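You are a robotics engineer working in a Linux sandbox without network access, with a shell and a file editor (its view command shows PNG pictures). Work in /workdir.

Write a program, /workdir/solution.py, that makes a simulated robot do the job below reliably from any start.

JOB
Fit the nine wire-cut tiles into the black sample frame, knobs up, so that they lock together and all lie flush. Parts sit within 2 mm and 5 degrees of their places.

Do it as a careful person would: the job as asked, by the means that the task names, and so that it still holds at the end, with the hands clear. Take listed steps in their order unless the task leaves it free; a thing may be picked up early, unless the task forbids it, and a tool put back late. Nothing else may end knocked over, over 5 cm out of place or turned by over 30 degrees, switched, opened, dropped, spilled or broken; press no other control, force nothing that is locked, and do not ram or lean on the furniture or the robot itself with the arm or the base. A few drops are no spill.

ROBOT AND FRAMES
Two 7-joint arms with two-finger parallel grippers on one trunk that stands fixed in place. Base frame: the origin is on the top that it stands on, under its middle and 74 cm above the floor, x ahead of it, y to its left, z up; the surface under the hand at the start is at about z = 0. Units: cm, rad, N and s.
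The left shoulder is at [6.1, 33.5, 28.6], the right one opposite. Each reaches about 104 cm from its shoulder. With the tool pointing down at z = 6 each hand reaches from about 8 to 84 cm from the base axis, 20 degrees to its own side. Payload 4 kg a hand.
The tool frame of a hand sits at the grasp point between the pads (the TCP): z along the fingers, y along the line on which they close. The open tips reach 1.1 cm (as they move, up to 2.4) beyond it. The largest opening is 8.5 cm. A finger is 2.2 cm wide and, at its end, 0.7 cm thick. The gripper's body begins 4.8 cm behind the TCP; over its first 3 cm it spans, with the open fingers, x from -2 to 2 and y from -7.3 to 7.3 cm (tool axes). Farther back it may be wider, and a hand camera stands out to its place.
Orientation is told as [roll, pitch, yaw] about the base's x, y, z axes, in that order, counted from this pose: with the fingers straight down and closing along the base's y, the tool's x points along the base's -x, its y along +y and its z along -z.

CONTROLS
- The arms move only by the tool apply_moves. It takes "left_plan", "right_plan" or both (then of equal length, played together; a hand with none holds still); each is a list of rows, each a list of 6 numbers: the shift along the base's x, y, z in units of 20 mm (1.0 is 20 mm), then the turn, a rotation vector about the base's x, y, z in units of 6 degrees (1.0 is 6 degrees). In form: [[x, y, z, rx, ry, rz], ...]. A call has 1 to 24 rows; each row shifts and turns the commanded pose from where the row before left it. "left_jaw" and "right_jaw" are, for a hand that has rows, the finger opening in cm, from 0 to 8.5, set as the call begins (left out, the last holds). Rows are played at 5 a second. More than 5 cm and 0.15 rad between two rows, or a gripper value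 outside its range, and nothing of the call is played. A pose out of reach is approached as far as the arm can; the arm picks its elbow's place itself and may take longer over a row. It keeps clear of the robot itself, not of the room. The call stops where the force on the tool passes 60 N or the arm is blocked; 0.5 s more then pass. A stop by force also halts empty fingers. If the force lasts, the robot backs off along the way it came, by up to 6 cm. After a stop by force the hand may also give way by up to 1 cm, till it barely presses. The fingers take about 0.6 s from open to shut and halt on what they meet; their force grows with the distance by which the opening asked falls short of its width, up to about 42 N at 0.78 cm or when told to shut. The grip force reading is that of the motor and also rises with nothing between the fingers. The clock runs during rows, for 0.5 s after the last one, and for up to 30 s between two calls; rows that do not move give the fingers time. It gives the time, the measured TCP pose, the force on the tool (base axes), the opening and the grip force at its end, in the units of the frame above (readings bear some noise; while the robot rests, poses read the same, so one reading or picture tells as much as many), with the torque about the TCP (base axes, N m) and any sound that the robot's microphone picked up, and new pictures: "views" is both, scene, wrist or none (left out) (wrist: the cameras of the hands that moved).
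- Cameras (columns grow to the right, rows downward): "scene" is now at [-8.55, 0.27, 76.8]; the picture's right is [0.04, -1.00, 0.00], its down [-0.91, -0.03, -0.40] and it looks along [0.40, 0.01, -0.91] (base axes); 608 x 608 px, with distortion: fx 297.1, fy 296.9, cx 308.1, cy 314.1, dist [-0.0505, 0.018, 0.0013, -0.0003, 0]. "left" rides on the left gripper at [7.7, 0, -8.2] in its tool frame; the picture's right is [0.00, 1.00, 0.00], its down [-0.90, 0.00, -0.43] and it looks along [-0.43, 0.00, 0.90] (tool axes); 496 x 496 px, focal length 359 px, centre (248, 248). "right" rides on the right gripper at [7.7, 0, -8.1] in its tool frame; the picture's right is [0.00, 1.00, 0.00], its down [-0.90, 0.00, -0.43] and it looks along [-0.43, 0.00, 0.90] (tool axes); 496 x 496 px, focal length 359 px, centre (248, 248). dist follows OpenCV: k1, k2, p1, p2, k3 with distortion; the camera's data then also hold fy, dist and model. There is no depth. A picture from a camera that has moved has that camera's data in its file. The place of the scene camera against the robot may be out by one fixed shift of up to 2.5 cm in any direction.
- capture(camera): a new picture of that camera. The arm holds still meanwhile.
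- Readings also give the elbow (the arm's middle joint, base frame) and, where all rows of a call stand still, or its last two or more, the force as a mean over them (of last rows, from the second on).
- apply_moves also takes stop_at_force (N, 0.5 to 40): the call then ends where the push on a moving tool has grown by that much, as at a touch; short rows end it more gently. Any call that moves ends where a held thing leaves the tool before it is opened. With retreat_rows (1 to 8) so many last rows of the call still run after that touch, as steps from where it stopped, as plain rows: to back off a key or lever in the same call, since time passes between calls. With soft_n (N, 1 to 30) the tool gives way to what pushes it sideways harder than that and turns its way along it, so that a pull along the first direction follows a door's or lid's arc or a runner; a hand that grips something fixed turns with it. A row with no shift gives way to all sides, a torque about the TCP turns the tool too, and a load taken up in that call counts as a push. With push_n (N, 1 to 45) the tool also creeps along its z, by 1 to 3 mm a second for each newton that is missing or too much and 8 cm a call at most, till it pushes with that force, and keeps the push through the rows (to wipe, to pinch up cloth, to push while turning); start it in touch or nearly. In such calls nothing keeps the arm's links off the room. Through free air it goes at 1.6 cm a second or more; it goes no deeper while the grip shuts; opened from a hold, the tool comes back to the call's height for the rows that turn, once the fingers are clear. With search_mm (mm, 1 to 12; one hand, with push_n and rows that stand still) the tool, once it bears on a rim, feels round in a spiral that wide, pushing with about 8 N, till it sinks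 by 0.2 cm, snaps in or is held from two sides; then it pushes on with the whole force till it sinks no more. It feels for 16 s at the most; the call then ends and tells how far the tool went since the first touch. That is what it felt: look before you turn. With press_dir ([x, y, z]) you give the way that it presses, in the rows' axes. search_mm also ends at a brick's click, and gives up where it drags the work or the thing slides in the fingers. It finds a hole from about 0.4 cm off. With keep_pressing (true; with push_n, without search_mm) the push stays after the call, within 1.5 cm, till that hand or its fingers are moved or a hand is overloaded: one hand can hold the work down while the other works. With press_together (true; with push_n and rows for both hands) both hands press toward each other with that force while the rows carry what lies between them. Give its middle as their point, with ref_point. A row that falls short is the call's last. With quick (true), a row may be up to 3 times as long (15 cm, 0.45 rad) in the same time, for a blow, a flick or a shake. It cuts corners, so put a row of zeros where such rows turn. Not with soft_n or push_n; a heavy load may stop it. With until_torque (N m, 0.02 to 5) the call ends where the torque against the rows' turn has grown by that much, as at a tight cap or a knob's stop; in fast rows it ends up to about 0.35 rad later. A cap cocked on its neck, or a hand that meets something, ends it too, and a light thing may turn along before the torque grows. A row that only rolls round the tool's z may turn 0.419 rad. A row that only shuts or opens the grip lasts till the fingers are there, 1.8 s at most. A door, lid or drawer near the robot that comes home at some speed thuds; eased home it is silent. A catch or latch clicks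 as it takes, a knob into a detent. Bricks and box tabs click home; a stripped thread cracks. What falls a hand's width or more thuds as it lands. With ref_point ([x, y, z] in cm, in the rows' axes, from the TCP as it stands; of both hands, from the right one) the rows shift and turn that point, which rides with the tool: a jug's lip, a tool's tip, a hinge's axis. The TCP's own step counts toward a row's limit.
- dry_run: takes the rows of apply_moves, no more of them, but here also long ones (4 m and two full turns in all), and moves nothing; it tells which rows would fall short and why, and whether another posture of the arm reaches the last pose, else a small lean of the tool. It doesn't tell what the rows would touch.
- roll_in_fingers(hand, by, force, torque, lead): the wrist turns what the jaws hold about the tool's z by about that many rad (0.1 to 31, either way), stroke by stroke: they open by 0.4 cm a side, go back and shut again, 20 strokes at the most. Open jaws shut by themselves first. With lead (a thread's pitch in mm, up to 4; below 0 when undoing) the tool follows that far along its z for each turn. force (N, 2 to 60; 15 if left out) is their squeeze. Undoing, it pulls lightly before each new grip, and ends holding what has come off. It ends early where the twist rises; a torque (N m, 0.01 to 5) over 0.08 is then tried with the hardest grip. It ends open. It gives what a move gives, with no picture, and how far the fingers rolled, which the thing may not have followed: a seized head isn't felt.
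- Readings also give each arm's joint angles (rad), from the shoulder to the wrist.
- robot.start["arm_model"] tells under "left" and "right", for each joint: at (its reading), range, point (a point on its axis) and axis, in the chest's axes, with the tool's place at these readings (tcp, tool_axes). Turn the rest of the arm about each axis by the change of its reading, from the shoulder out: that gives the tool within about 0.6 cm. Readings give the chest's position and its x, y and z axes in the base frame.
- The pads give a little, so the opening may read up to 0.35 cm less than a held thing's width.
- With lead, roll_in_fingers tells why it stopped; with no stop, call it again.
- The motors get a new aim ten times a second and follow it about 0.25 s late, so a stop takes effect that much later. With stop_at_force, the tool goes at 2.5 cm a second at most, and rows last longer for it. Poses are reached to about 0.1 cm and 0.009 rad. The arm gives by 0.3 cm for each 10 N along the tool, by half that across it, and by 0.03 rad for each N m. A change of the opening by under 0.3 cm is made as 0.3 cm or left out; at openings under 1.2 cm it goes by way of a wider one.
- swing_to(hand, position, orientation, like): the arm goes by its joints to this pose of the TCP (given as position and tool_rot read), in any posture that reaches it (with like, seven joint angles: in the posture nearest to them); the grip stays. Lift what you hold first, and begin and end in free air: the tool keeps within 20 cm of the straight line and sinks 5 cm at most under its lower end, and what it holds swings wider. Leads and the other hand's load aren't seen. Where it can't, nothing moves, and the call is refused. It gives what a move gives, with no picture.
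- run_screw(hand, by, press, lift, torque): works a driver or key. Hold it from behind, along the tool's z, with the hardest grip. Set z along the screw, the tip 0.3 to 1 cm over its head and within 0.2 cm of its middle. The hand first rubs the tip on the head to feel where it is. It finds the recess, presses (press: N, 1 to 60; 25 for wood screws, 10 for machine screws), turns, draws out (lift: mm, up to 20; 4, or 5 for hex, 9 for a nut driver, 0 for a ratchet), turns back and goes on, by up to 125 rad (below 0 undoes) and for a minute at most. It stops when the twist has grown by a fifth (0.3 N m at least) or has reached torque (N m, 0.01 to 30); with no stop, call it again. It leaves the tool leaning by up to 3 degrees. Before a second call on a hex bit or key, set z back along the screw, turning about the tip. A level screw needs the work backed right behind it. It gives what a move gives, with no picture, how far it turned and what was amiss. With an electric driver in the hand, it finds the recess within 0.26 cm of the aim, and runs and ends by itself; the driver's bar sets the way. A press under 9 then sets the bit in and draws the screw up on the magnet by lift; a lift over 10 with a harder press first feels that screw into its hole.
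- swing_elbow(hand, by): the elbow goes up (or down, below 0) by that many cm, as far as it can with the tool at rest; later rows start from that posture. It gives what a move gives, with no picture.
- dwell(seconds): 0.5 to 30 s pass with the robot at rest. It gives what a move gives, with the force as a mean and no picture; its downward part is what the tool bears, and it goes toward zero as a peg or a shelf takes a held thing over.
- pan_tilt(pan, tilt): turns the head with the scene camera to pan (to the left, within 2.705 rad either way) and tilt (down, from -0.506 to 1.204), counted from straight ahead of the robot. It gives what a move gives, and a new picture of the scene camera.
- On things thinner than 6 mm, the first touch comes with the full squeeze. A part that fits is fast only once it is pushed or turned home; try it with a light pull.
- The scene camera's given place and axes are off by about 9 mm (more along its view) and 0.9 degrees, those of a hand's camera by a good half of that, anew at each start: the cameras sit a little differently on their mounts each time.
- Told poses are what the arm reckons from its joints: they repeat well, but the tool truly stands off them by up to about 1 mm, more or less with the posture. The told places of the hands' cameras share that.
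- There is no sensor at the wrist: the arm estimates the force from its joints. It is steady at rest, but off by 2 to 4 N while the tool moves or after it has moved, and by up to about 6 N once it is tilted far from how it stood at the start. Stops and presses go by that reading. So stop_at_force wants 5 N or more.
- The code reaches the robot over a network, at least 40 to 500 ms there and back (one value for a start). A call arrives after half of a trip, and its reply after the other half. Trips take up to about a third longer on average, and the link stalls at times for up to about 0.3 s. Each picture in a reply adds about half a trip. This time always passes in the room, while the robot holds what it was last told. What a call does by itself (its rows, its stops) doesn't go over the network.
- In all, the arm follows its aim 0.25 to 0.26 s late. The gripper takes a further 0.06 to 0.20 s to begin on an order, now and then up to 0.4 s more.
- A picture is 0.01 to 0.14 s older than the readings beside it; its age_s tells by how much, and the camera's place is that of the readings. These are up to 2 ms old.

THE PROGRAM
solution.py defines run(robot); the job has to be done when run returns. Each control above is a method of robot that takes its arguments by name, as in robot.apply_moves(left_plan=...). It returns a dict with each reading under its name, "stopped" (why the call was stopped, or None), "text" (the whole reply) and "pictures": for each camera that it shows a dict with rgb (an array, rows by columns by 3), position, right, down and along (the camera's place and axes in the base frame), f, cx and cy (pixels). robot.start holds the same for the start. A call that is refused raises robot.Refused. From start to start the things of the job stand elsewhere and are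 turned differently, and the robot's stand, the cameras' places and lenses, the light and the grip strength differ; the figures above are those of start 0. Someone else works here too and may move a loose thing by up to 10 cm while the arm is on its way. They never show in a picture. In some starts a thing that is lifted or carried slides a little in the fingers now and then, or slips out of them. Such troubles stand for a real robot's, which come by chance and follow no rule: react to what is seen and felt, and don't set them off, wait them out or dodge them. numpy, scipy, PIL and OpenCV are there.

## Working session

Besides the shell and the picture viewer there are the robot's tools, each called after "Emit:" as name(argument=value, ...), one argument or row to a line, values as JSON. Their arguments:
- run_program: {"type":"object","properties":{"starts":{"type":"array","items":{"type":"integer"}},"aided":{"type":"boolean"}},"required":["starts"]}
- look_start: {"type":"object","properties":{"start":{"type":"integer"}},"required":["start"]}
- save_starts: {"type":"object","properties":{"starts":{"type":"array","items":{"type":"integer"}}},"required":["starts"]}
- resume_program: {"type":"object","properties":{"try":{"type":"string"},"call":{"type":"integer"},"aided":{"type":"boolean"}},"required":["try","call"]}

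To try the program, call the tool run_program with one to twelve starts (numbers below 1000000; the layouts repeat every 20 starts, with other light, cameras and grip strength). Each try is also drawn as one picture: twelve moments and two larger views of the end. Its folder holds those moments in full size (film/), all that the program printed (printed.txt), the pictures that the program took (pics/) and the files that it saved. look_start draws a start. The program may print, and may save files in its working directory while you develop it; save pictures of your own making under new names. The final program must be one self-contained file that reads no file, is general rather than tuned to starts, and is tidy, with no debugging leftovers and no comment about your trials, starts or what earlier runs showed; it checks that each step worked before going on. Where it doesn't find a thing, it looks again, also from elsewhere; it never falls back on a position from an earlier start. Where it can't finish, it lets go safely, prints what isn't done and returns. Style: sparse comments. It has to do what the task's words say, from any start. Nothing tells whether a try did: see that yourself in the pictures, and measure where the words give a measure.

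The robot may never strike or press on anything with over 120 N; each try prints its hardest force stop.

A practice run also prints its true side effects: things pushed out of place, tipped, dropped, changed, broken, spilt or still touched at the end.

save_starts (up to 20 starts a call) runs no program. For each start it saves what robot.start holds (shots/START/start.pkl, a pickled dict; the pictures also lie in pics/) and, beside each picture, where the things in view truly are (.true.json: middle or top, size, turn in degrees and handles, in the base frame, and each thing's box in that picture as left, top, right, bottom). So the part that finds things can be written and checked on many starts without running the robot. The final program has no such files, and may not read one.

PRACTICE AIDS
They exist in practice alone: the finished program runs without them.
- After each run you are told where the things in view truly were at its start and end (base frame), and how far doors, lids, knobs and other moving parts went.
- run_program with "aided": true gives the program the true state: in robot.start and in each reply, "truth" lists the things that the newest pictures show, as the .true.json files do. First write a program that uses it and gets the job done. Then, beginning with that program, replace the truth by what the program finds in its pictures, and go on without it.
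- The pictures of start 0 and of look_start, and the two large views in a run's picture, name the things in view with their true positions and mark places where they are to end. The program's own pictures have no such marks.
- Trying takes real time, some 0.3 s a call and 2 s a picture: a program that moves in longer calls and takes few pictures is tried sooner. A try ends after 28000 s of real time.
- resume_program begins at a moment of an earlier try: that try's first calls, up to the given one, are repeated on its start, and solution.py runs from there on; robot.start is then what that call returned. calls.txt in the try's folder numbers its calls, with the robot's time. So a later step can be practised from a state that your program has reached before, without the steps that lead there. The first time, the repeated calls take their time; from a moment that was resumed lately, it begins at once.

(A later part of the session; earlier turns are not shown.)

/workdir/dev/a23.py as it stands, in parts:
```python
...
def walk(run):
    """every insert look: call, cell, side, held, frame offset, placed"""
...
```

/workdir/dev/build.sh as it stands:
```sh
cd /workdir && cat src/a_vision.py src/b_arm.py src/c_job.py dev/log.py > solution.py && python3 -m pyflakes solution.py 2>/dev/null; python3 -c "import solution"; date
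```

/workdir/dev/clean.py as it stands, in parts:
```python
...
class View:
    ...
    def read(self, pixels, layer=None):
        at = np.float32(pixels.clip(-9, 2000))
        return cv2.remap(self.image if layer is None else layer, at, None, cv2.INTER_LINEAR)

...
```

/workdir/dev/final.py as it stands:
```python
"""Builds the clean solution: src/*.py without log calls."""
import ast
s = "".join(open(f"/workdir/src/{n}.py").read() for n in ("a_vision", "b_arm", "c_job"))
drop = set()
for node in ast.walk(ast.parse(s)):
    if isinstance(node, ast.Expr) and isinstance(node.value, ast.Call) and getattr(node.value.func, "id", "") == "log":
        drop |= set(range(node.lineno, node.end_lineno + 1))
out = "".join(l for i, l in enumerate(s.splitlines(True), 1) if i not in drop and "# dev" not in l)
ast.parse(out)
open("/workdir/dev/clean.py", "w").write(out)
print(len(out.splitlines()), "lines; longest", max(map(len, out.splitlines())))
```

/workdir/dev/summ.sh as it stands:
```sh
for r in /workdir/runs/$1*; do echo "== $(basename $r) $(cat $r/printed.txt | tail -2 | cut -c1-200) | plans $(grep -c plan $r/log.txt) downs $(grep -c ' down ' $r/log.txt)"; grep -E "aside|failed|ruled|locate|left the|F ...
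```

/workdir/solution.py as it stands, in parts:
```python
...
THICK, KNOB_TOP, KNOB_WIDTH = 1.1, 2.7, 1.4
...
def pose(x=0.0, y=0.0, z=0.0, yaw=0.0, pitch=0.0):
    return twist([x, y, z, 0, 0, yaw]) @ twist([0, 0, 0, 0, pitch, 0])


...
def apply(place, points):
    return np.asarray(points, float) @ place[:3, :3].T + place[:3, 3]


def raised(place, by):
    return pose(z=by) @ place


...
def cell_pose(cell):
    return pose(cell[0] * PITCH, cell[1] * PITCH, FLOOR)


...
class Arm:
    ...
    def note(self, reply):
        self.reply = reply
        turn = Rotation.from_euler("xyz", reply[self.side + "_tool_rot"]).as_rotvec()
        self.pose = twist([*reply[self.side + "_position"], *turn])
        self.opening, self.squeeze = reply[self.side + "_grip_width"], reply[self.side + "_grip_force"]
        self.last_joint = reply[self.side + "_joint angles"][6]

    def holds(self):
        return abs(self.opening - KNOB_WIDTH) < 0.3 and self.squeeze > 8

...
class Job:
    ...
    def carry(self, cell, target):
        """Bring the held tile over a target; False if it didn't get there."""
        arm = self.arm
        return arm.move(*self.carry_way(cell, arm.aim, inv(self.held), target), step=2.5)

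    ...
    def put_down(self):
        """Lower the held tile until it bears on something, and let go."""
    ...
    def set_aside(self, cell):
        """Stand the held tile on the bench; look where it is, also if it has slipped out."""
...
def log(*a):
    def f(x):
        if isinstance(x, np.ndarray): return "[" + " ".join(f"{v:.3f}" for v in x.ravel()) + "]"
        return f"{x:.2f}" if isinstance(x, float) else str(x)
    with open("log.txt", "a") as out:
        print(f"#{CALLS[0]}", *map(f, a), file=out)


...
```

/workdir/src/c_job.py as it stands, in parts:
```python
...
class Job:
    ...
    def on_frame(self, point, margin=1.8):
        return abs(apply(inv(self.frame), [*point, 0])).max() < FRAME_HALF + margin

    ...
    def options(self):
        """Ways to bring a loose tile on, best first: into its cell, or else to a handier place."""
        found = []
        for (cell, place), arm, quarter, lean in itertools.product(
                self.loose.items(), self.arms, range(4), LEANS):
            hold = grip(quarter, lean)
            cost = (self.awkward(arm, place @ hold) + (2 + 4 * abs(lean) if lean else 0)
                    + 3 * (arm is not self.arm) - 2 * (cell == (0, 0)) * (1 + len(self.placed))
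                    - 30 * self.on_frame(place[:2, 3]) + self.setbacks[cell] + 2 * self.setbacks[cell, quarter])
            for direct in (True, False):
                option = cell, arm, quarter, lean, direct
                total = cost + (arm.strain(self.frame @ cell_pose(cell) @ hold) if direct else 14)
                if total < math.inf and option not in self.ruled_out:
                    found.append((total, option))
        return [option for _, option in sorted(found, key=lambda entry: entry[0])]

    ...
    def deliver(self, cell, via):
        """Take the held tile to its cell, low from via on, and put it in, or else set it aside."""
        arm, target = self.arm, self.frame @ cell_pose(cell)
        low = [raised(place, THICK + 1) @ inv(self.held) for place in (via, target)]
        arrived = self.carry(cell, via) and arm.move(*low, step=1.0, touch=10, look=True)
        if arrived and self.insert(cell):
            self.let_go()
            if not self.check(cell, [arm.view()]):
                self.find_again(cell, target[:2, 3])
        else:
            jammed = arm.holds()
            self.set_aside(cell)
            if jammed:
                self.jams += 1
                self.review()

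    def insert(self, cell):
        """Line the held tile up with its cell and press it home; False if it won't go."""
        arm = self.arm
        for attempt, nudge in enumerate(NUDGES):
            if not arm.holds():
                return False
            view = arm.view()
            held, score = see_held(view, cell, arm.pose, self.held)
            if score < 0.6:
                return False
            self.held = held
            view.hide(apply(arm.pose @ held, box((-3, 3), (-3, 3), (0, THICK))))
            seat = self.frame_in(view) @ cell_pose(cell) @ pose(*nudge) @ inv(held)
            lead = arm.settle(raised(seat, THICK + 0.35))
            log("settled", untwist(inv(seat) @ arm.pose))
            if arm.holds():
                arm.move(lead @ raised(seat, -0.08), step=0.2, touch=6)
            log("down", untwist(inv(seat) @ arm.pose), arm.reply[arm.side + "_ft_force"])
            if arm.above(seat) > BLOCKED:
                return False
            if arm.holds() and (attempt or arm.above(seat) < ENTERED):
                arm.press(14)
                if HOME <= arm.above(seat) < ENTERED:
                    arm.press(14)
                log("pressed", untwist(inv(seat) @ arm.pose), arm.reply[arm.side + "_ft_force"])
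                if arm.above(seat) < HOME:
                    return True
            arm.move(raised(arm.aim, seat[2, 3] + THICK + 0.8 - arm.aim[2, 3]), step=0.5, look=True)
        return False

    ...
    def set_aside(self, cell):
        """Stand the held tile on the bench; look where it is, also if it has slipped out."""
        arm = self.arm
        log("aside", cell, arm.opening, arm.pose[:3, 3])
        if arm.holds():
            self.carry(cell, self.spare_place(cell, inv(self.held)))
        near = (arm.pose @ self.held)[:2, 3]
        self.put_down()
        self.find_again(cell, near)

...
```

Emit:
run_program(
  starts=[123,126,129],
)

```text
start 123: the program ran to its end; ended at 482 s after 272 calls; force stops 0; side effects: none; picture: runs/023_start123/film.png
truly, at the start (base frame, cm): steel tile middle [51.0, -5.4, 1.4], turned -45.0 degrees; brass tile middle [20.7, 31.8, 1.4], turned 5.0 degrees; steel tile middle [14.8, -17.6, 1.4], turned -49.0 degrees; brass tile middle [28.2, 22.3, 1.4], turned -11.0 degrees; copper tile middle [27.1, -21.8, 1.4], turned 2.0 degrees; brass tile middle [49.5, 12.6, 1.4], turned -24.0 degrees; steel tile middle [25.7, -11.9, 1.4], turned 52.0 degrees; brass tile middle [32.7, 32.5, 1.4], turned 34.0 degrees; steel tile middle [19.2, 8.2, 1.4], turned 165.0 degrees
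truly, at the end (base frame, cm): steel tile middle [29.7, 7.1, 2.2], turned -90.0 degrees; brass tile middle [34.1, 7.4, 2.2], turned -90.0 degrees; steel tile middle [38.6, 7.7, 2.2], turned -91.0 degrees; brass tile middle [30.5, 3.0, 2.2], turned -90.0 degrees; copper tile middle [34.5, 3.0, 2.2], turned -90.0 degrees; brass tile middle [38.5, 3.3, 2.2], turned -90.0 degrees; steel tile middle [30.5, -1.0, 2.2], turned -90.0 degrees; brass tile middle [34.8, -1.8, 2.2], turned -90.0 degrees; steel tile middle [39.3, -1.0, 2.2], turned -90.0 degrees
All nine tiles lie flush in the frame.

start 126: the program ran to its end; ended at 428 s after 253 calls; force stops 0; side effects: none; picture: runs/023_start126/film.png
truly, at the start (base frame, cm): steel tile middle [41.7, 21.8, 1.4], turned 41.0 degrees; brass tile middle [30.5, 29.5, 1.4], turned 72.0 degrees; steel tile middle [44.0, -4.5, 1.4], turned 65.0 degrees; brass tile middle [22.4, 45.4, 1.4], turned -35.0 degrees; copper tile middle [17.3, -15.9, 1.4], turned 48.0 degrees; brass tile middle [10.0, -4.9, 1.4], turned -30.0 degrees; steel tile middle [22.7, -2.6, 1.4], turned 25.0 degrees; brass tile middle [8.7, 12.9, 1.4], turned -14.0 degrees; steel tile middle [41.0, 5.6, 1.4], turned 179.0 degrees; leaflet middle [80.1, -25.0, 13.3], turned 90.0 degrees
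truly, at the end (base frame, cm): steel tile middle [19.7, 17.1, 2.2], turned -90.0 degrees; brass tile middle [24.1, 17.4, 2.2], turned -90.0 degrees; steel tile middle [28.6, 17.8, 2.2], turned -90.0 degrees; brass tile middle [20.4, 13.0, 2.2], turned -90.0 degrees; copper tile middle [24.5, 13.1, 2.2], turned -90.0 degrees; brass tile middle [28.6, 13.3, 2.2], turned -90.0 degrees; steel tile middle [20.5, 9.0, 2.2], turned -90.0 degrees; brass tile middle [24.9, 8.2, 2.2], turned -90.0 degrees; steel tile middle [29.3, 9.0, 2.2], turned -90.0 degrees
All nine tiles lie flush in the frame.

start 129: the program ran to its end; ended at 451 s after 248 calls; force stops 0; side effects: none; picture: runs/023_start129/film.png
truly, at the start (base frame, cm): steel tile middle [52.7, -34.3, 1.4], turned -19.0 degrees; brass tile middle [44.6, 20.6, 1.4], turned 148.0 degrees; steel tile middle [22.4, -32.8, 1.4], turned -86.0 degrees; brass tile middle [17.6, -3.8, 1.4], turned 13.0 degrees; copper tile middle [32.7, -28.2, 1.4], turned 157.0 degrees; brass tile middle [26.0, 16.2, 1.4], turned -165.0 degrees; steel tile middle [56.2, -2.7, 1.4], turned 65.0 degrees; brass tile middle [51.4, 8.4, 1.4], turned 125.0 degrees; steel tile middle [34.0, 36.0, 1.4], turned 34.0 degrees
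truly, at the end (base frame, cm): steel tile middle [29.7, 2.0, 2.2], turned -90.0 degrees; brass tile middle [34.2, 2.4, 2.2], turned -90.0 degrees; steel tile middle [38.6, 2.7, 2.2], turned -90.0 degrees; brass tile middle [30.5, -2.0, 2.2], turned -90.0 degrees; copper tile middle [34.6, -2.0, 2.2], turned -90.0 degrees; brass tile middle [38.6, -1.7, 2.2], turned -90.0 degrees; steel tile middle [30.5, -6.1, 2.2], turned -90.0 degrees; brass tile middle [34.9, -6.8, 2.2], turned -90.0 degrees; steel tile middle [39.3, -6.0, 2.2], turned -91.0 degrees
All nine tiles lie flush in the frame.
```

```bash
cd /workdir; sh dev/summ.sh 023; grep -E " spot | plan " runs/023_start126/log.txt | head -50 | cut -c1-90; sed -n '/plan/,$p' runs/023_start123/log.txt | head -20 | cut -c1-150
```

```text
== 023_start123 All nine tiles lie flush in the frame. | plans 11 downs 9
#200    ! apply_moves stopped in row 7 (left hand): the held thing left the tool
#200 aside (-1, 1) 0.00 [20.000 -2.290 8.110]
#231    ! apply_moves stopped in row 4 (left hand): the held thing left the tool
#231 aside (-1, 0) 0.00 [22.140 32.130 8.330]
#244 ruled out (-1, 0) right 0 0 True
== 023_start126 All nine tiles lie flush in the frame. | plans 9 downs 10
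== 023_start129 All nine tiles lie flush in the frame. | plans 9 downs 10
#55 spot (-1, 0) [30.071 29.603] 71.65 1.00 0.15
#55 spot (0, -1) [22.207 45.125] -34.60 0.99 0.08
#55 spot (-1, -1) [41.194 21.793] 40.99 0.80 0.19
#57 spot (-1, 0) [30.061 29.675] 71.61 0.98 0.14
#57 spot (-1, -1) [41.162 21.898] 40.97 1.00 0.12
#57 spot (-1, -1) [22.954 44.681] -125.07 0.63 0.02
#59 spot (1, 1) [40.617 6.037] 178.76 0.99 0.09
#59 spot (-1, -1) [41.249 21.922] 41.07 0.99 0.07
#59 spot (-1, 1) [43.805 -4.030] 65.29 0.78 0.11
#59 spot (-1, 0) [30.120 29.663] 71.58 0.65 0.01
#63 spot (1, 1) [40.652 6.032] 178.90 0.99 0.14
#63 spot (-1, 1) [43.831 -3.971] 65.18 1.00 0.14
#63 spot (1, -1) [23.290 -2.727] 25.01 0.93 0.05
#66 spot (1, -1) [23.256 -2.773] 24.99 1.00 0.10
#66 spot (0, 0) [17.317 -15.863] 47.63 1.00 0.12
#66 spot (0, 1) [10.616 -4.748] -30.15 0.98 0.09
#70 spot (1, 0) [8.180 12.679] -14.52 1.00 0.16
#70 spot (-1, 0) [29.364 28.724] 71.27 0.59 0.01
#70 spot (0, 0) [21.689 43.966] -116.73 0.65 0.08
#71 plan (1, -1) left 2 0 True 1.57 -0.52 gate [13.000 -4.410] 0.00 
#91 plan (0, 0) left 2 0 True 2.18 -0.74 gate [13.000 0.000] 0.00 
#109 plan (1, 1) left 3 0 True -0.92 0.83 gate [4.410 13.000] 0.00 
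#122 plan (-1, 1) left 2 0 True 1.92 -0.96 gate [-4.410 13.000] 0.00 
#141 plan (-1, 0) left 2 0 True 1.41 -0.86 gate [-4.410 0.000] 0.47 NOGATE
#160 plan (0, 1) left 2 0 True 0.93 -0.84 gate [0.000 13.000] 0.00 
#186 plan (1, 0) left 2 -0.35 True 0.81 -0.47 gate [13.000 0.000] 1.40 
#205 plan (-1, -1) left 1 0.17 True -0.63 -2.46 gate [-4.410 -4.410] 2.02 NOGATE
#222 plan (0, -1) left 2 -0.35 True -0.80 -0.42 gate [0.000 -13.000] 4.88 
#67 plan (0, 0) left 2 0 True 1.26 -0.74 gate [13.000 -0.000] 0.00 
#73 peek (0, 0) (0, 0) [-0.154 -0.082 -0.071 -0.001 -0.001 -0.001] 0.99
#76 gripped 1.39 [0.085 -0.084 -0.021 0.002 -0.002 -0.002] 0.92
#80 held [-0.024 -0.030 0.022 -0.000 0.001 0.005] 0.90
#80 frame [-0.049 -0.032 -0.024 0.002 0.000 0.000] 0.92
#85 settled [0.041 -0.040 1.444 -0.003 0.001 -0.005]
#86 down [0.007 -0.040 -0.055 -0.003 0.001 -0.005] [-1.5, -0.6, -1.2]
#87 pressed [-0.014 -0.080 -0.075 -0.003 0.001 -0.005] [-2.0, 2.2, 12.2]
#89 frame [-0.015 -0.022 -0.019 0.002 -0.002 -0.000] 0.86
#89 check (0, 0) [0.059 0.100 -0.001 0.000 -0.000 -0.001] 0.91 0.99
#90 plan (1, 1) left 3 0 True -0.73 0.83 gate [13.000 4.410] 0.00 
#91 peek (1, 1) (1, 1) [0.058 -0.045 -0.038 0.002 0.001 0.004] 0.99
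#94 gripped 1.39 [0.040 0.018 0.091 0.005 0.001 0.005] 0.97
#99 held [-0.003 0.021 0.007 0.000 0.004 -0.004] 0.91
#99 frame [0.082 -0.041 -0.004 0.000 0.001 -0.000] 0.93
#100 settled [0.043 -0.001 1.424 -0.002 0.002 -0.000]
#101 down [0.040 0.019 -0.046 -0.000 0.002 -0.000] [-0.1, 1.0, 2.5]
#102 pressed [0.040 0.019 -0.046 -0.000 0.004 -0.001] [-2.2, 3.5, 12.9]
#104 frame [0.075 -0.069 0.011 -0.000 -0.001 0.000] 0.86
#104 check (1, 1) [0.040 -0.026 0.000 0.000 -0.000 0.001] 0.87 0.98
```

View /workdir/runs/023_start123/film.png

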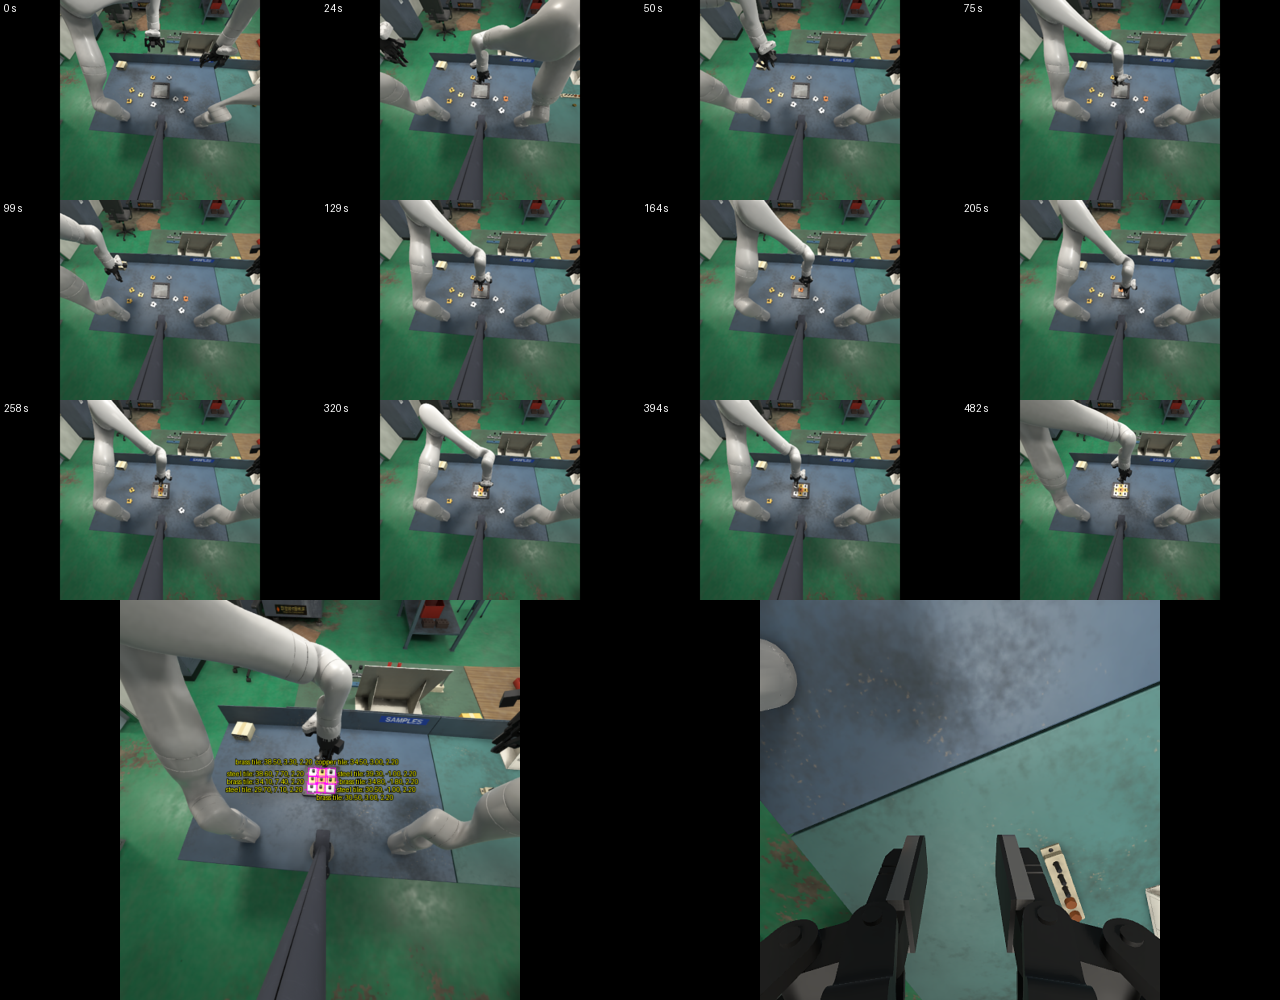

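```bash
cd /workdir; cat > dev/inject_lost.py <<'EOF'
_rng=[None]; _count=Counter(); _deliver=Job.deliver
def _dropping(self, cell, via):
    arm=self.arm; target=self.frame @ cell_pose(cell)
    if _rng[0] is None: _rng[0]=np.random.default_rng(int(abs(self.frame[0,3]*1e4+self.frame[1,3]*1e3)))
    if _count[cell]>=1 or len(_count)>=4 or norm((via-target)[:2,3])<1: return _deliver(self,cell,via)
    _count[cell]+=1
    if not self.carry(cell,via): return self.set_aside(cell)
    low=[raised(place, THICK + 1) @ inv(self.held) for place in (via, target)]
    rows=arm.rows(low,0.5,0.14)
    at=arm.aim[:3,3]+2*np.cumsum(np.array(rows)[:,:3],0)
    r=np.abs(apply(inv(self.frame),at)[:,:2]).max(1)
    k=int(np.argmax(r<_rng[0].uniform(5,7.5)))
    k=max(3,min(k-1,len(rows)-2))
    for i in range(0,k,24): self.robot.apply_moves(**{arm.side+"_plan":rows[:k][i:i+24]})
    arm.note(self.robot.apply_moves(**{arm.side+"_plan":rows[k:k+2],arm.side+"_jaw":1.65}))
    arm.aim=arm.pose
    log("INJECT",len(_count),cell,apply(inv(self.frame),arm.pose[:3,3]),arm.opening,arm.squeeze,arm.holds())
    if len(_count)%2: self.put_down()
    else: self.set_aside(cell)
Job.deliver=_dropping
EOF
sh dev/build.sh; cat dev/inject_lost.py >> solution.py; python3 -c "import solution"
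```

```text
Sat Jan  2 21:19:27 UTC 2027
```

Emit:
run_program(
  starts=[127,128,130],
)

```text
start 127: the program ran to its end; ended at 740 s after 399 calls; force stops 0; side effects: none; picture: runs/024_start127/film.png
truly, at the start (base frame, cm): steel tile middle [26.2, -24.1, 1.4], turned -4.0 degrees; brass tile middle [32.9, 32.6, 1.4], turned -37.0 degrees; steel tile middle [17.5, -36.6, 1.4], turned -51.0 degrees; brass tile middle [47.6, 10.8, 1.4], turned -12.0 degrees; copper tile middle [39.0, -31.6, 1.4], turned -116.0 degrees; brass tile middle [12.9, 12.8, 1.4], turned -107.0 degrees; steel tile middle [12.5, -13.0, 1.4], turned -105.0 degrees; brass tile middle [45.9, 21.7, 1.4], turned 23.0 degrees; steel tile middle [11.3, 24.3, 1.4], turned 105.0 degrees; leaflet middle [80.1, -40.0, 13.3], turned 90.0 degrees; screw carton middle [70.5, -86.0, 3.0], turned 95.0 degrees
truly, at the end (base frame, cm): steel tile middle [19.7, 2.1, 2.2], turned -90.0 degrees; brass tile middle [24.2, 2.4, 2.2], turned -90.0 degrees; steel tile middle [28.6, 2.8, 2.2], turned -90.0 degrees; brass tile middle [20.5, -2.0, 2.2], turned -90.0 degrees; copper tile middle [24.5, -2.0, 2.2], turned -90.0 degrees; brass tile middle [28.5, -1.7, 2.2], turned -90.0 degrees; steel tile middle [20.5, -6.1, 2.2], turned -90.0 degrees; brass tile middle [24.8, -6.8, 2.2], turned -90.0 degrees; steel tile middle [29.2, -6.0, 2.2], turned -90.0 degrees
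All nine tiles lie flush in the frame.

start 128: the program ran to its end; ended at 759 s after 405 calls; force stops 0; side effects: none; picture: runs/024_start128/film.png
truly, at the start (base frame, cm): steel tile middle [6.8, 15.3, 1.4], turned 25.0 degrees; brass tile middle [58.3, 16.9, 1.4], turned 106.0 degrees; steel tile middle [19.0, -16.9, 1.4], turned -179.0 degrees; brass tile middle [55.5, -29.2, 1.4], turned 164.0 degrees; copper tile middle [24.3, -6.5, 1.4], turned 78.0 degrees; brass tile middle [50.6, 7.9, 1.4], turned 54.0 degrees; steel tile middle [39.3, 10.8, 1.4], turned 83.0 degrees; brass tile middle [52.8, -13.8, 1.4], turned 96.0 degrees; steel tile middle [35.8, -22.5, 1.4], turned 117.0 degrees
truly, at the end (base frame, cm): steel tile middle [42.1, 0.3, 2.2], turned -180.0 degrees; brass tile middle [42.4, -4.1, 2.2], turned 180.0 degrees; steel tile middle [42.8, -8.5, 2.2], turned 180.0 degrees; brass tile middle [38.0, -0.4, 2.2], turned -180.0 degrees; copper tile middle [38.1, -4.5, 2.2], turned 180.0 degrees; brass tile middle [38.4, -8.5, 2.2], turned -179.0 degrees; steel tile middle [34.0, -0.5, 2.2], turned 180.0 degrees; brass tile middle [33.3, -4.8, 2.2], turned 180.0 degrees; steel tile middle [34.0, -9.3, 2.2], turned 179.0 degrees
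All nine tiles lie flush in the frame.

start 130: the program ran to its end; ended at 674 s after 353 calls; force stops 0; side effects: none; picture: runs/024_start130/film.png
truly, at the start (base frame, cm): steel tile middle [44.0, -43.5, 1.4], turned 55.0 degrees; brass tile middle [17.4, -6.3, 1.4], turned -130.0 degrees; steel tile middle [52.6, -11.9, 1.4], turned 170.0 degrees; brass tile middle [35.1, 26.8, 1.4], turned -176.0 degrees; copper tile middle [35.2, -29.6, 1.4], turned -34.0 degrees; brass tile middle [32.2, 14.9, 1.4], turned -4.0 degrees; steel tile middle [17.1, -32.7, 1.4], turned -65.0 degrees; brass tile middle [43.8, 25.1, 1.4], turned -45.0 degrees; steel tile middle [58.6, 8.1, 1.4], turned -112.0 degrees
truly, at the end (base frame, cm): steel tile middle [29.7, -2.9, 2.2], turned -90.0 degrees; brass tile middle [34.1, -2.6, 2.2], turned -90.0 degrees; steel tile middle [38.6, -2.3, 2.2], turned -90.0 degrees; brass tile middle [30.5, -7.0, 2.2], turned -90.0 degrees; copper tile middle [34.5, -7.0, 2.2], turned -90.0 degrees; brass tile middle [38.5, -6.7, 2.2], turned -90.0 degrees; steel tile middle [30.6, -11.0, 2.2], turned -90.0 degrees; brass tile middle [34.9, -11.8, 2.2], turned -90.0 degrees; steel tile middle [39.3, -11.0, 2.2], turned -90.0 degrees
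All nine tiles lie flush in the frame.
```

```bash
cd /workdir; for r in runs/024*; do echo == $r; grep -E "INJECT|locate|aside|plan|failed|passed|blocked" $r/log.txt | cut -c1-110; done
```

```text
== runs/024_start127
#86 plan (0, 0) right 0 0 True 1.05 0.52 gate [13.000 0.000] 0.04 
#95 plan (0, 0) right 1 0 True 2.34 2.09 gate [13.000 0.000] 0.92 
#107 INJECT 1 (0, 0) [6.441 0.032 6.530] 1.63 0.10 False
#126 locate (0, 0) 0.89 [24.338 -9.084 1.916 0.014]
#133 plan (0, 0) left 2 0 True -0.41 -0.47 gate [0.000 0.000] 0.00 NOGATE
#146 plan (-1, -1) left 2 0 True 1.16 -0.41 gate [-13.000 -4.410] 0.00 
#159 INJECT 2 (-1, -1) [-5.387 -4.186 6.790] 1.72 1.90 False
#159 aside (-1, -1) 1.72 [20.240 3.310 6.790]
#173 locate (-1, -1) 0.93 [20.062 3.791 2.011 0.437]
#174 plan (-1, -1) left 3 0 True 1.14 1.16 gate [-4.410 -4.410] 0.00 NOGATE
#189 plan (-1, 0) left 2 0 True -0.62 -0.52 gate [-13.000 0.000] 0.00 
#198 INJECT 3 (-1, 0) [-7.163 0.039 6.630] 1.63 0.80 False
#218 locate (-1, 0) 0.98 [24.437 6.486 1.833 0.016]
#225 plan (-1, 0) left 3 0 True 1.02 1.05 gate [-4.410 0.000] 0.00 NOGATE
#241 plan (0, -1) left 3 0 True 1.88 1.20 gate [13.000 -4.410] 1.34 
#252 INJECT 4 (0, -1) [4.933 -4.248 6.580] 1.63 0.10 False
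#252 aside (0, -1) 1.63 [20.260 -7.010 6.580]
#272 locate (0, -1) 0.98 [20.094 -7.598 1.514 0.338]
#273 plan (0, -1) left 2 0 True -0.42 -0.37 gate [0.000 -4.410] 0.00 NOGATE
#287 plan (1, 0) left 1 0 True -0.87 -1.99 gate [13.000 0.000] 0.16 
#305 plan (0, 1) left 3 -0.17 True 0.79 0.90 gate [-0.000 13.000] 0.68 
#322 plan (1, -1) left 2 0 True -0.38 -0.33 gate [13.000 -4.410] 1.34 
#338 plan (-1, 1) left 3 0 True 2.07 0.95 gate [-4.410 13.000] 0.00 
#361 plan (1, 1) left 0 -0.55 True -0.10 2.36 gate [4.410 13.000] 2.80 
== runs/024_start128
#74 plan (0, 0) left 0 0 True -0.64 0.86 gate [13.000 0.000] 0.00 
#85 INJECT 1 (0, 0) [5.110 0.071 6.640] 1.64 0.10 False
#105 locate (0, 0) 0.89 [32.537 -4.576 1.526 0.261]
#112 plan (0, 0) left 3 0 True -0.78 -0.71 gate [0.000 0.000] 0.00 NOGATE
#126 plan (1, -1) left 0 0 True -1.12 0.87 gate [4.410 -13.000] 0.00 
#134 INJECT 2 (1, -1) [4.311 -4.798 6.540] 1.64 0.10 False
#134 aside (1, -1) 1.64 [33.690 0.300 6.540]
#148 locate (1, -1) 0.92 [33.665 1.039 1.601 0.278]
#149 plan (1, -1) left 3 0 True -0.58 -0.70 gate [4.410 -4.410] 0.00 NOGATE
#165 plan (0, 1) left 0 0 True -1.70 0.92 gate [0.000 13.000] 0.05 
#174 INJECT 3 (0, 1) [0.040 6.808 6.560] 1.68 0.20 False
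#194 locate (0, 1) 0.87 [37.868 -11.804 1.958 0.036]
#201 plan (0, 1) left 3 0 True -0.62 -0.65 gate [0.000 4.410] 0.00 NOGATE
#215 plan (1, 1) left 0 0 True -0.02 0.99 gate [4.410 13.000] 0.00 
#223 INJECT 4 (1, 1) [4.506 7.175 6.420] 1.64 0.20 False
#223 aside (1, 1) 1.64 [33.370 -11.670 6.420]
#237 locate (1, 1) 0.87 [33.524 -11.805 1.866 0.010]
#238 plan (1, 1) left 3 0 True -0.57 -0.58 gate [4.410 4.410] 0.00 NOGATE
#251 plan (1, 0) left 0 0 True -0.68 0.93 gate [13.000 0.000] 0.00 
#263 plan (1, 0) right 1 0 True -0.29 0.76 gate [13.000 0.000] 0.00 
#295 plan (0, -1) right 1 0 True 1.20 0.76 gate [0.000 -13.000] 0.00 
#312 plan (-1, 0) right 0 0 True -2.08 -0.67 gate [-13.000 0.000] 0.00 
#334 plan (-1, 1) right 1 -0.17 True 0.51 0.88 gate [-4.410 13.000] 0.68 
#376 plan (-1, -1) right 0 0 True 2.00 -0.74 gate [-4.410 -13.000] 0.00 
== runs/024_start130
#75 plan (0, 0) left 2 0 True 0.55 -0.62 gate [13.000 0.000] 0.09 
#85 INJECT 1 (0, 0) [5.393 -0.076 6.740] 1.64 0.00 False
#105 locate (0, 0) 0.94 [34.253 -13.159 1.630 0.321]
#112 plan (0, 0) left 3 0 True 0.91 0.95 gate [0.000 0.000] 0.00 NOGATE
#125 plan (0, -1) left 3 0 True -1.29 1.03 gate [-13.000 -4.410] 0.00 
#134 INJECT 2 (0, -1) [-5.551 -4.423 6.670] 1.64 0.00 False
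#134 aside (0, -1) 1.64 [30.080 -1.390 6.670]
#148 locate (0, -1) 0.90 [30.176 -1.033 1.639 0.417]
#149 plan (0, -1) left 2 0 True -0.46 -0.54 gate [0.000 -4.410] 0.00 NOGATE
#164 plan (0, 1) left 2 0 True 0.55 -0.69 gate [-13.000 4.410] 0.00 
#173 INJECT 3 (0, 1) [-5.475 4.498 6.590] 1.64 0.00 False
#193 locate (0, 1) 0.95 [38.783 -1.283 1.549 0.362]
#200 plan (0, 1) left 3 0 True 0.96 0.88 gate [0.000 4.410] 0.00 NOGATE
#217 plan (-1, 1) left 3 0 True -0.96 0.83 gate [-4.410 13.000] 0.00 
#227 INJECT 4 (-1, 1) [-4.376 6.284 6.550] 1.64 0.10 False
#227 aside (-1, 1) 1.64 [40.780 -2.630 6.550]
#241 locate (-1, 1) 0.89 [41.649 -2.514 1.890 0.005]
#242 plan (-1, 1) left 2 0 True -0.79 -0.74 gate [-4.410 4.410] 0.00 NOGATE
#259 plan (1, 1) left 2 0 True -1.51 -0.64 gate [4.410 13.000] 0.15 
#273 plan (1, 0) left 1 0 True -2.15 -2.14 gate [13.000 0.000] 0.42 
#289 plan (-1, 0) left 2 0 True -0.98 -0.67 gate [-4.410 -13.000] 0.00 
#311 plan (-1, -1) right 0 0 True -1.91 0.66 gate [-4.410 -13.000] 0.00 
#331 plan (1, -1) right 3 -0.55 True 0.15 -0.49 gate [13.000 -4.410] 2.20 
```

```bash
cd /workdir; sh dev/build.sh; cp solution.py dev/good_023.py; python3 dev/final.py && cp dev/clean.py solution.py; python3 -m pyflakes solution.py; python3 -c "import solution"; grep -nE "log\(|open\(|pickle|truth|# dev|import " solution.py; awk 'length>110{print FILENAME": "FNR": "length}' solution.py; grep -n "#" solution.py; python3 - <<'EOF'
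import ast,re
s=open('/workdir/solution.py').read(); t=ast.parse(s)
names=[n.name for n in ast.walk(t) if isinstance(n,(ast.FunctionDef,ast.ClassDef))]
for n in t.body:
    if isinstance(n,ast.Assign):
        names+=[x.id for x in ast.walk(n.targets[0]) if isinstance(x,ast.Name)]
print([n for n in names if len(re.findall(r'\b'+n+r'\b',s))<2])
# unused locals
for f in ast.walk(t):
    if isinstance(f,ast.FunctionDef):
        st={x.id for x in ast.walk(f) if isinstance(x,ast.Name) and isinstance(x.ctx,ast.Store)}|{a.arg for a in f.args.args}
        ld={x.id for x in ast.walk(f) if isinstance(x,ast.Name) and isinstance(x.ctx,ast.Load)}
        if st-ld-{'_','self'}: print(f.name,st-ld-{'_','self'})
EOF
```

```text
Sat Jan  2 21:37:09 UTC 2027
1150 lines; longest 112
5:import itertools
6:import math
7:from collections import Counter
9:import cv2
10:import numpy as np
11:from numpy.linalg import inv, norm
12:from scipy.optimize import least_squares
13:from scipy.sparse import coo_matrix
14:from scipy.sparse.csgraph import dijkstra
15:from scipy.spatial import cKDTree
16:from scipy.spatial.transform import Rotation
334:    shade = np.log(image.mean(2) + 10)
371:    score = np.max(scores, 0) + 0.4 * np.clip(np.log(plate / knob) / 0.5 - 1, -1, 0)
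solution.py: 894: 112
25:# The cut: half profiles as (along the side, outward), and each tab's cell, side and offset.
42:# An edge counts only where the camera sees its wall at a slope within these bounds.
46:# How far a fit may move from its guess: x, y, z and the turns about them.
460:# The robot, in cm and rad.
603:# Heights of the hand over the bench, of the hand over its grip, and of a carried tile.
606:# How low the gripper's body may come.
608:# How far from the frame's middle a tile comes down to cross the rim.
610:# How far above its seat a tile counts as blocked, as entered and as home.
657:    # Getting about
744:    # Finding things
878:    # Choosing what to do
965:    # Handling a tile
1087:        # A tile that stands proud seems to shift from one view to the next.
[]
python3.13: No module named pyflakes
```

```bash
cd /workdir; python3 - <<'EOF'
p='src/c_job.py'; s=open(p).read()
old='''                    - 30 * self.on_frame(place[:2, 3]) + self.setbacks[cell] + 2 * self.setbacks[cell, quarter])
'''
new='''                    - 30 * self.on_frame(place[:2, 3])
                    + self.setbacks[cell] + 2 * self.setbacks[cell, quarter])
'''
assert old in s; s=s.replace(old,new)
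old='''            if jammed:
                self.jams += 1
'''
new='''            if jammed:
                print(f"Tile {cell} did not go in and was set aside.")
                self.jams += 1
'''
assert old in s; s=s.replace(old,new)
old='''        near = (arm.pose @ self.held)[:2, 3]
'''
new='''        if not arm.holds():
            print(f"Tile {cell} slipped out of the fingers.")
        near = (arm.pose @ self.held)[:2, 3]
'''
assert old in s; s=s.replace(old,new)
open(p,'w').write(s)
EOF
sh dev/build.sh; cp solution.py dev/good_023.py; python3 dev/final.py && cp dev/clean.py solution.py; python3 -c "import solution"; md5sum solution.py; sed -n '1020,1160p' solution.py
```

```text
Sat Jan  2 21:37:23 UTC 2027
1154 lines; longest 108
6ba0a10259577a03f74be7f5e3b91711  solution.py
        low = [raised(place, THICK + 1) @ inv(self.held) for place in (via, target)]
        arrived = self.carry(cell, via) and arm.move(*low, step=1.0, touch=10, look=True)
        if arrived and self.insert(cell):
            self.let_go()
            if not self.check(cell, [arm.view()]):
                self.find_again(cell, target[:2, 3])
        else:
            jammed = arm.holds()
            self.set_aside(cell)
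            if jammed:
                print(f"Tile {cell} did not go in and was set aside.")
                self.jams += 1
                self.review()

    def insert(self, cell):
        """Line the held tile up with its cell and press it home; False if it won't go."""
        arm = self.arm
        for attempt, nudge in enumerate(NUDGES):
            if not arm.holds():
                return False
            view = arm.view()
            held, score = see_held(view, cell, arm.pose, self.held)
            if score < 0.6:
                return False
            self.held = held
            view.hide(apply(arm.pose @ held, box((-3, 3), (-3, 3), (0, THICK))))
            seat = self.frame_in(view) @ cell_pose(cell) @ pose(*nudge) @ inv(held)
            lead = arm.settle(raised(seat, THICK + 0.35))
            if arm.holds():
                arm.move(lead @ raised(seat, -0.08), step=0.2, touch=6)
            if arm.above(seat) > BLOCKED:
                return False
            if arm.holds() and (attempt or arm.above(seat) < ENTERED):
                arm.press(14)
                if HOME <= arm.above(seat) < ENTERED:
                    arm.press(14)
                if arm.above(seat) < HOME:
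                    return True
            arm.move(raised(arm.aim, seat[2, 3] + THICK + 0.8 - arm.aim[2, 3]), step=0.5, look=True)
        return False

    def put_down(self):
        """Lower the held tile until it bears on something, and let go."""
        arm = self.arm
        if arm.holds():
            arm.move(raised(arm.aim, -(arm.aim @ self.held)[2, 3] - 0.5), step=0.5, touch=7)
        else:
            arm.move(raised(arm.aim, 2))
        self.let_go()

    def set_aside(self, cell):
        """Stand the held tile on the bench; look where it is, also if it has slipped out."""
        arm = self.arm
        if arm.holds():
            self.carry(cell, self.spare_place(cell, inv(self.held)))
        if not arm.holds():
            print(f"Tile {cell} slipped out of the fingers.")
        near = (arm.pose @ self.held)[:2, 3]
        self.put_down()
        self.find_again(cell, near)

    def check(self, cell, views):
        """See whether a tile lies flush in its cell, and note where."""
        self.placed.pop(cell, None)
        places = []
        for view in views:
            frame = self.frame_in(view)
            place = fit([view], SEATED[cell], frame @ cell_pose(cell), FLUSH, (3, 2, 2))
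            if support([view], SEATED[cell], place) * support([view], KNOB, place) < 0.4:
                return False
            places.append(inv(frame) @ place)
        # A tile that stands proud seems to shift from one view to the next.
        shifts = np.array([(place - cell_pose(cell))[:2, 3] for place in places])
        if norm(shifts.mean(0)) < 0.2 and norm(shifts[0] - shifts[-1]) < 0.15:
            self.placed[cell] = places[0]
        return cell in self.placed

    def review(self):
        """Check the cells from two sides, and look more closely where a tile has left its place."""
        views = [self.look_at(self.frame[:2, 3], CLOSE, anew) for anew in (False, True)]
        views = [view for view in views if view is not None]
        before = list(self.placed)
        for cell in CELLS:
            if views and cell not in self.loose:
                self.check(cell, views)
        for cell in before:
            if cell in self.unseen():
                self.find_again(cell, (self.frame @ cell_pose(cell))[:2, 3])

    def search(self):
        """Look in the frame and all over the bench for the tiles that aren't accounted for."""
        self.review()
        for cell in self.unseen():
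            if cell in self.homes:
                self.find_again(cell, self.frame[:2, 3])
        self.survey(self.scene())
        self.sweep()

    def work(self):
        for arm in self.arms:
            self.park(arm)
        self.survey(self.find_frame())
        lost = set()
        for _ in range(45):
            if not self.missing():
                self.review()
            if not self.missing():
                return
            if self.jams > 5:
                raise Trouble("the tiles keep jamming")
            if set(self.unseen()) - lost:
                self.search()
            lost = set(self.unseen())
            if self.missing() and not self.step():
                self.search()
                self.ruled_out.clear()
                if self.missing() and not self.step():
                    raise Trouble("the tiles that are left were not found knob up and within reach")
        raise Trouble("too many attempts failed")

    def withdraw(self):
        if self.held is not None:
            self.put_down()
        if self.arm is not None:
            self.arm.rise(SURVEY)


def run(robot):
    job = Job(robot)
    try:
        job.work()
        print("All nine tiles lie flush in the frame.")
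    except Exception as trouble:
        print(f"Not done ({trouble}); cells without their tile: {job.missing()}")
    job.withdraw()
```

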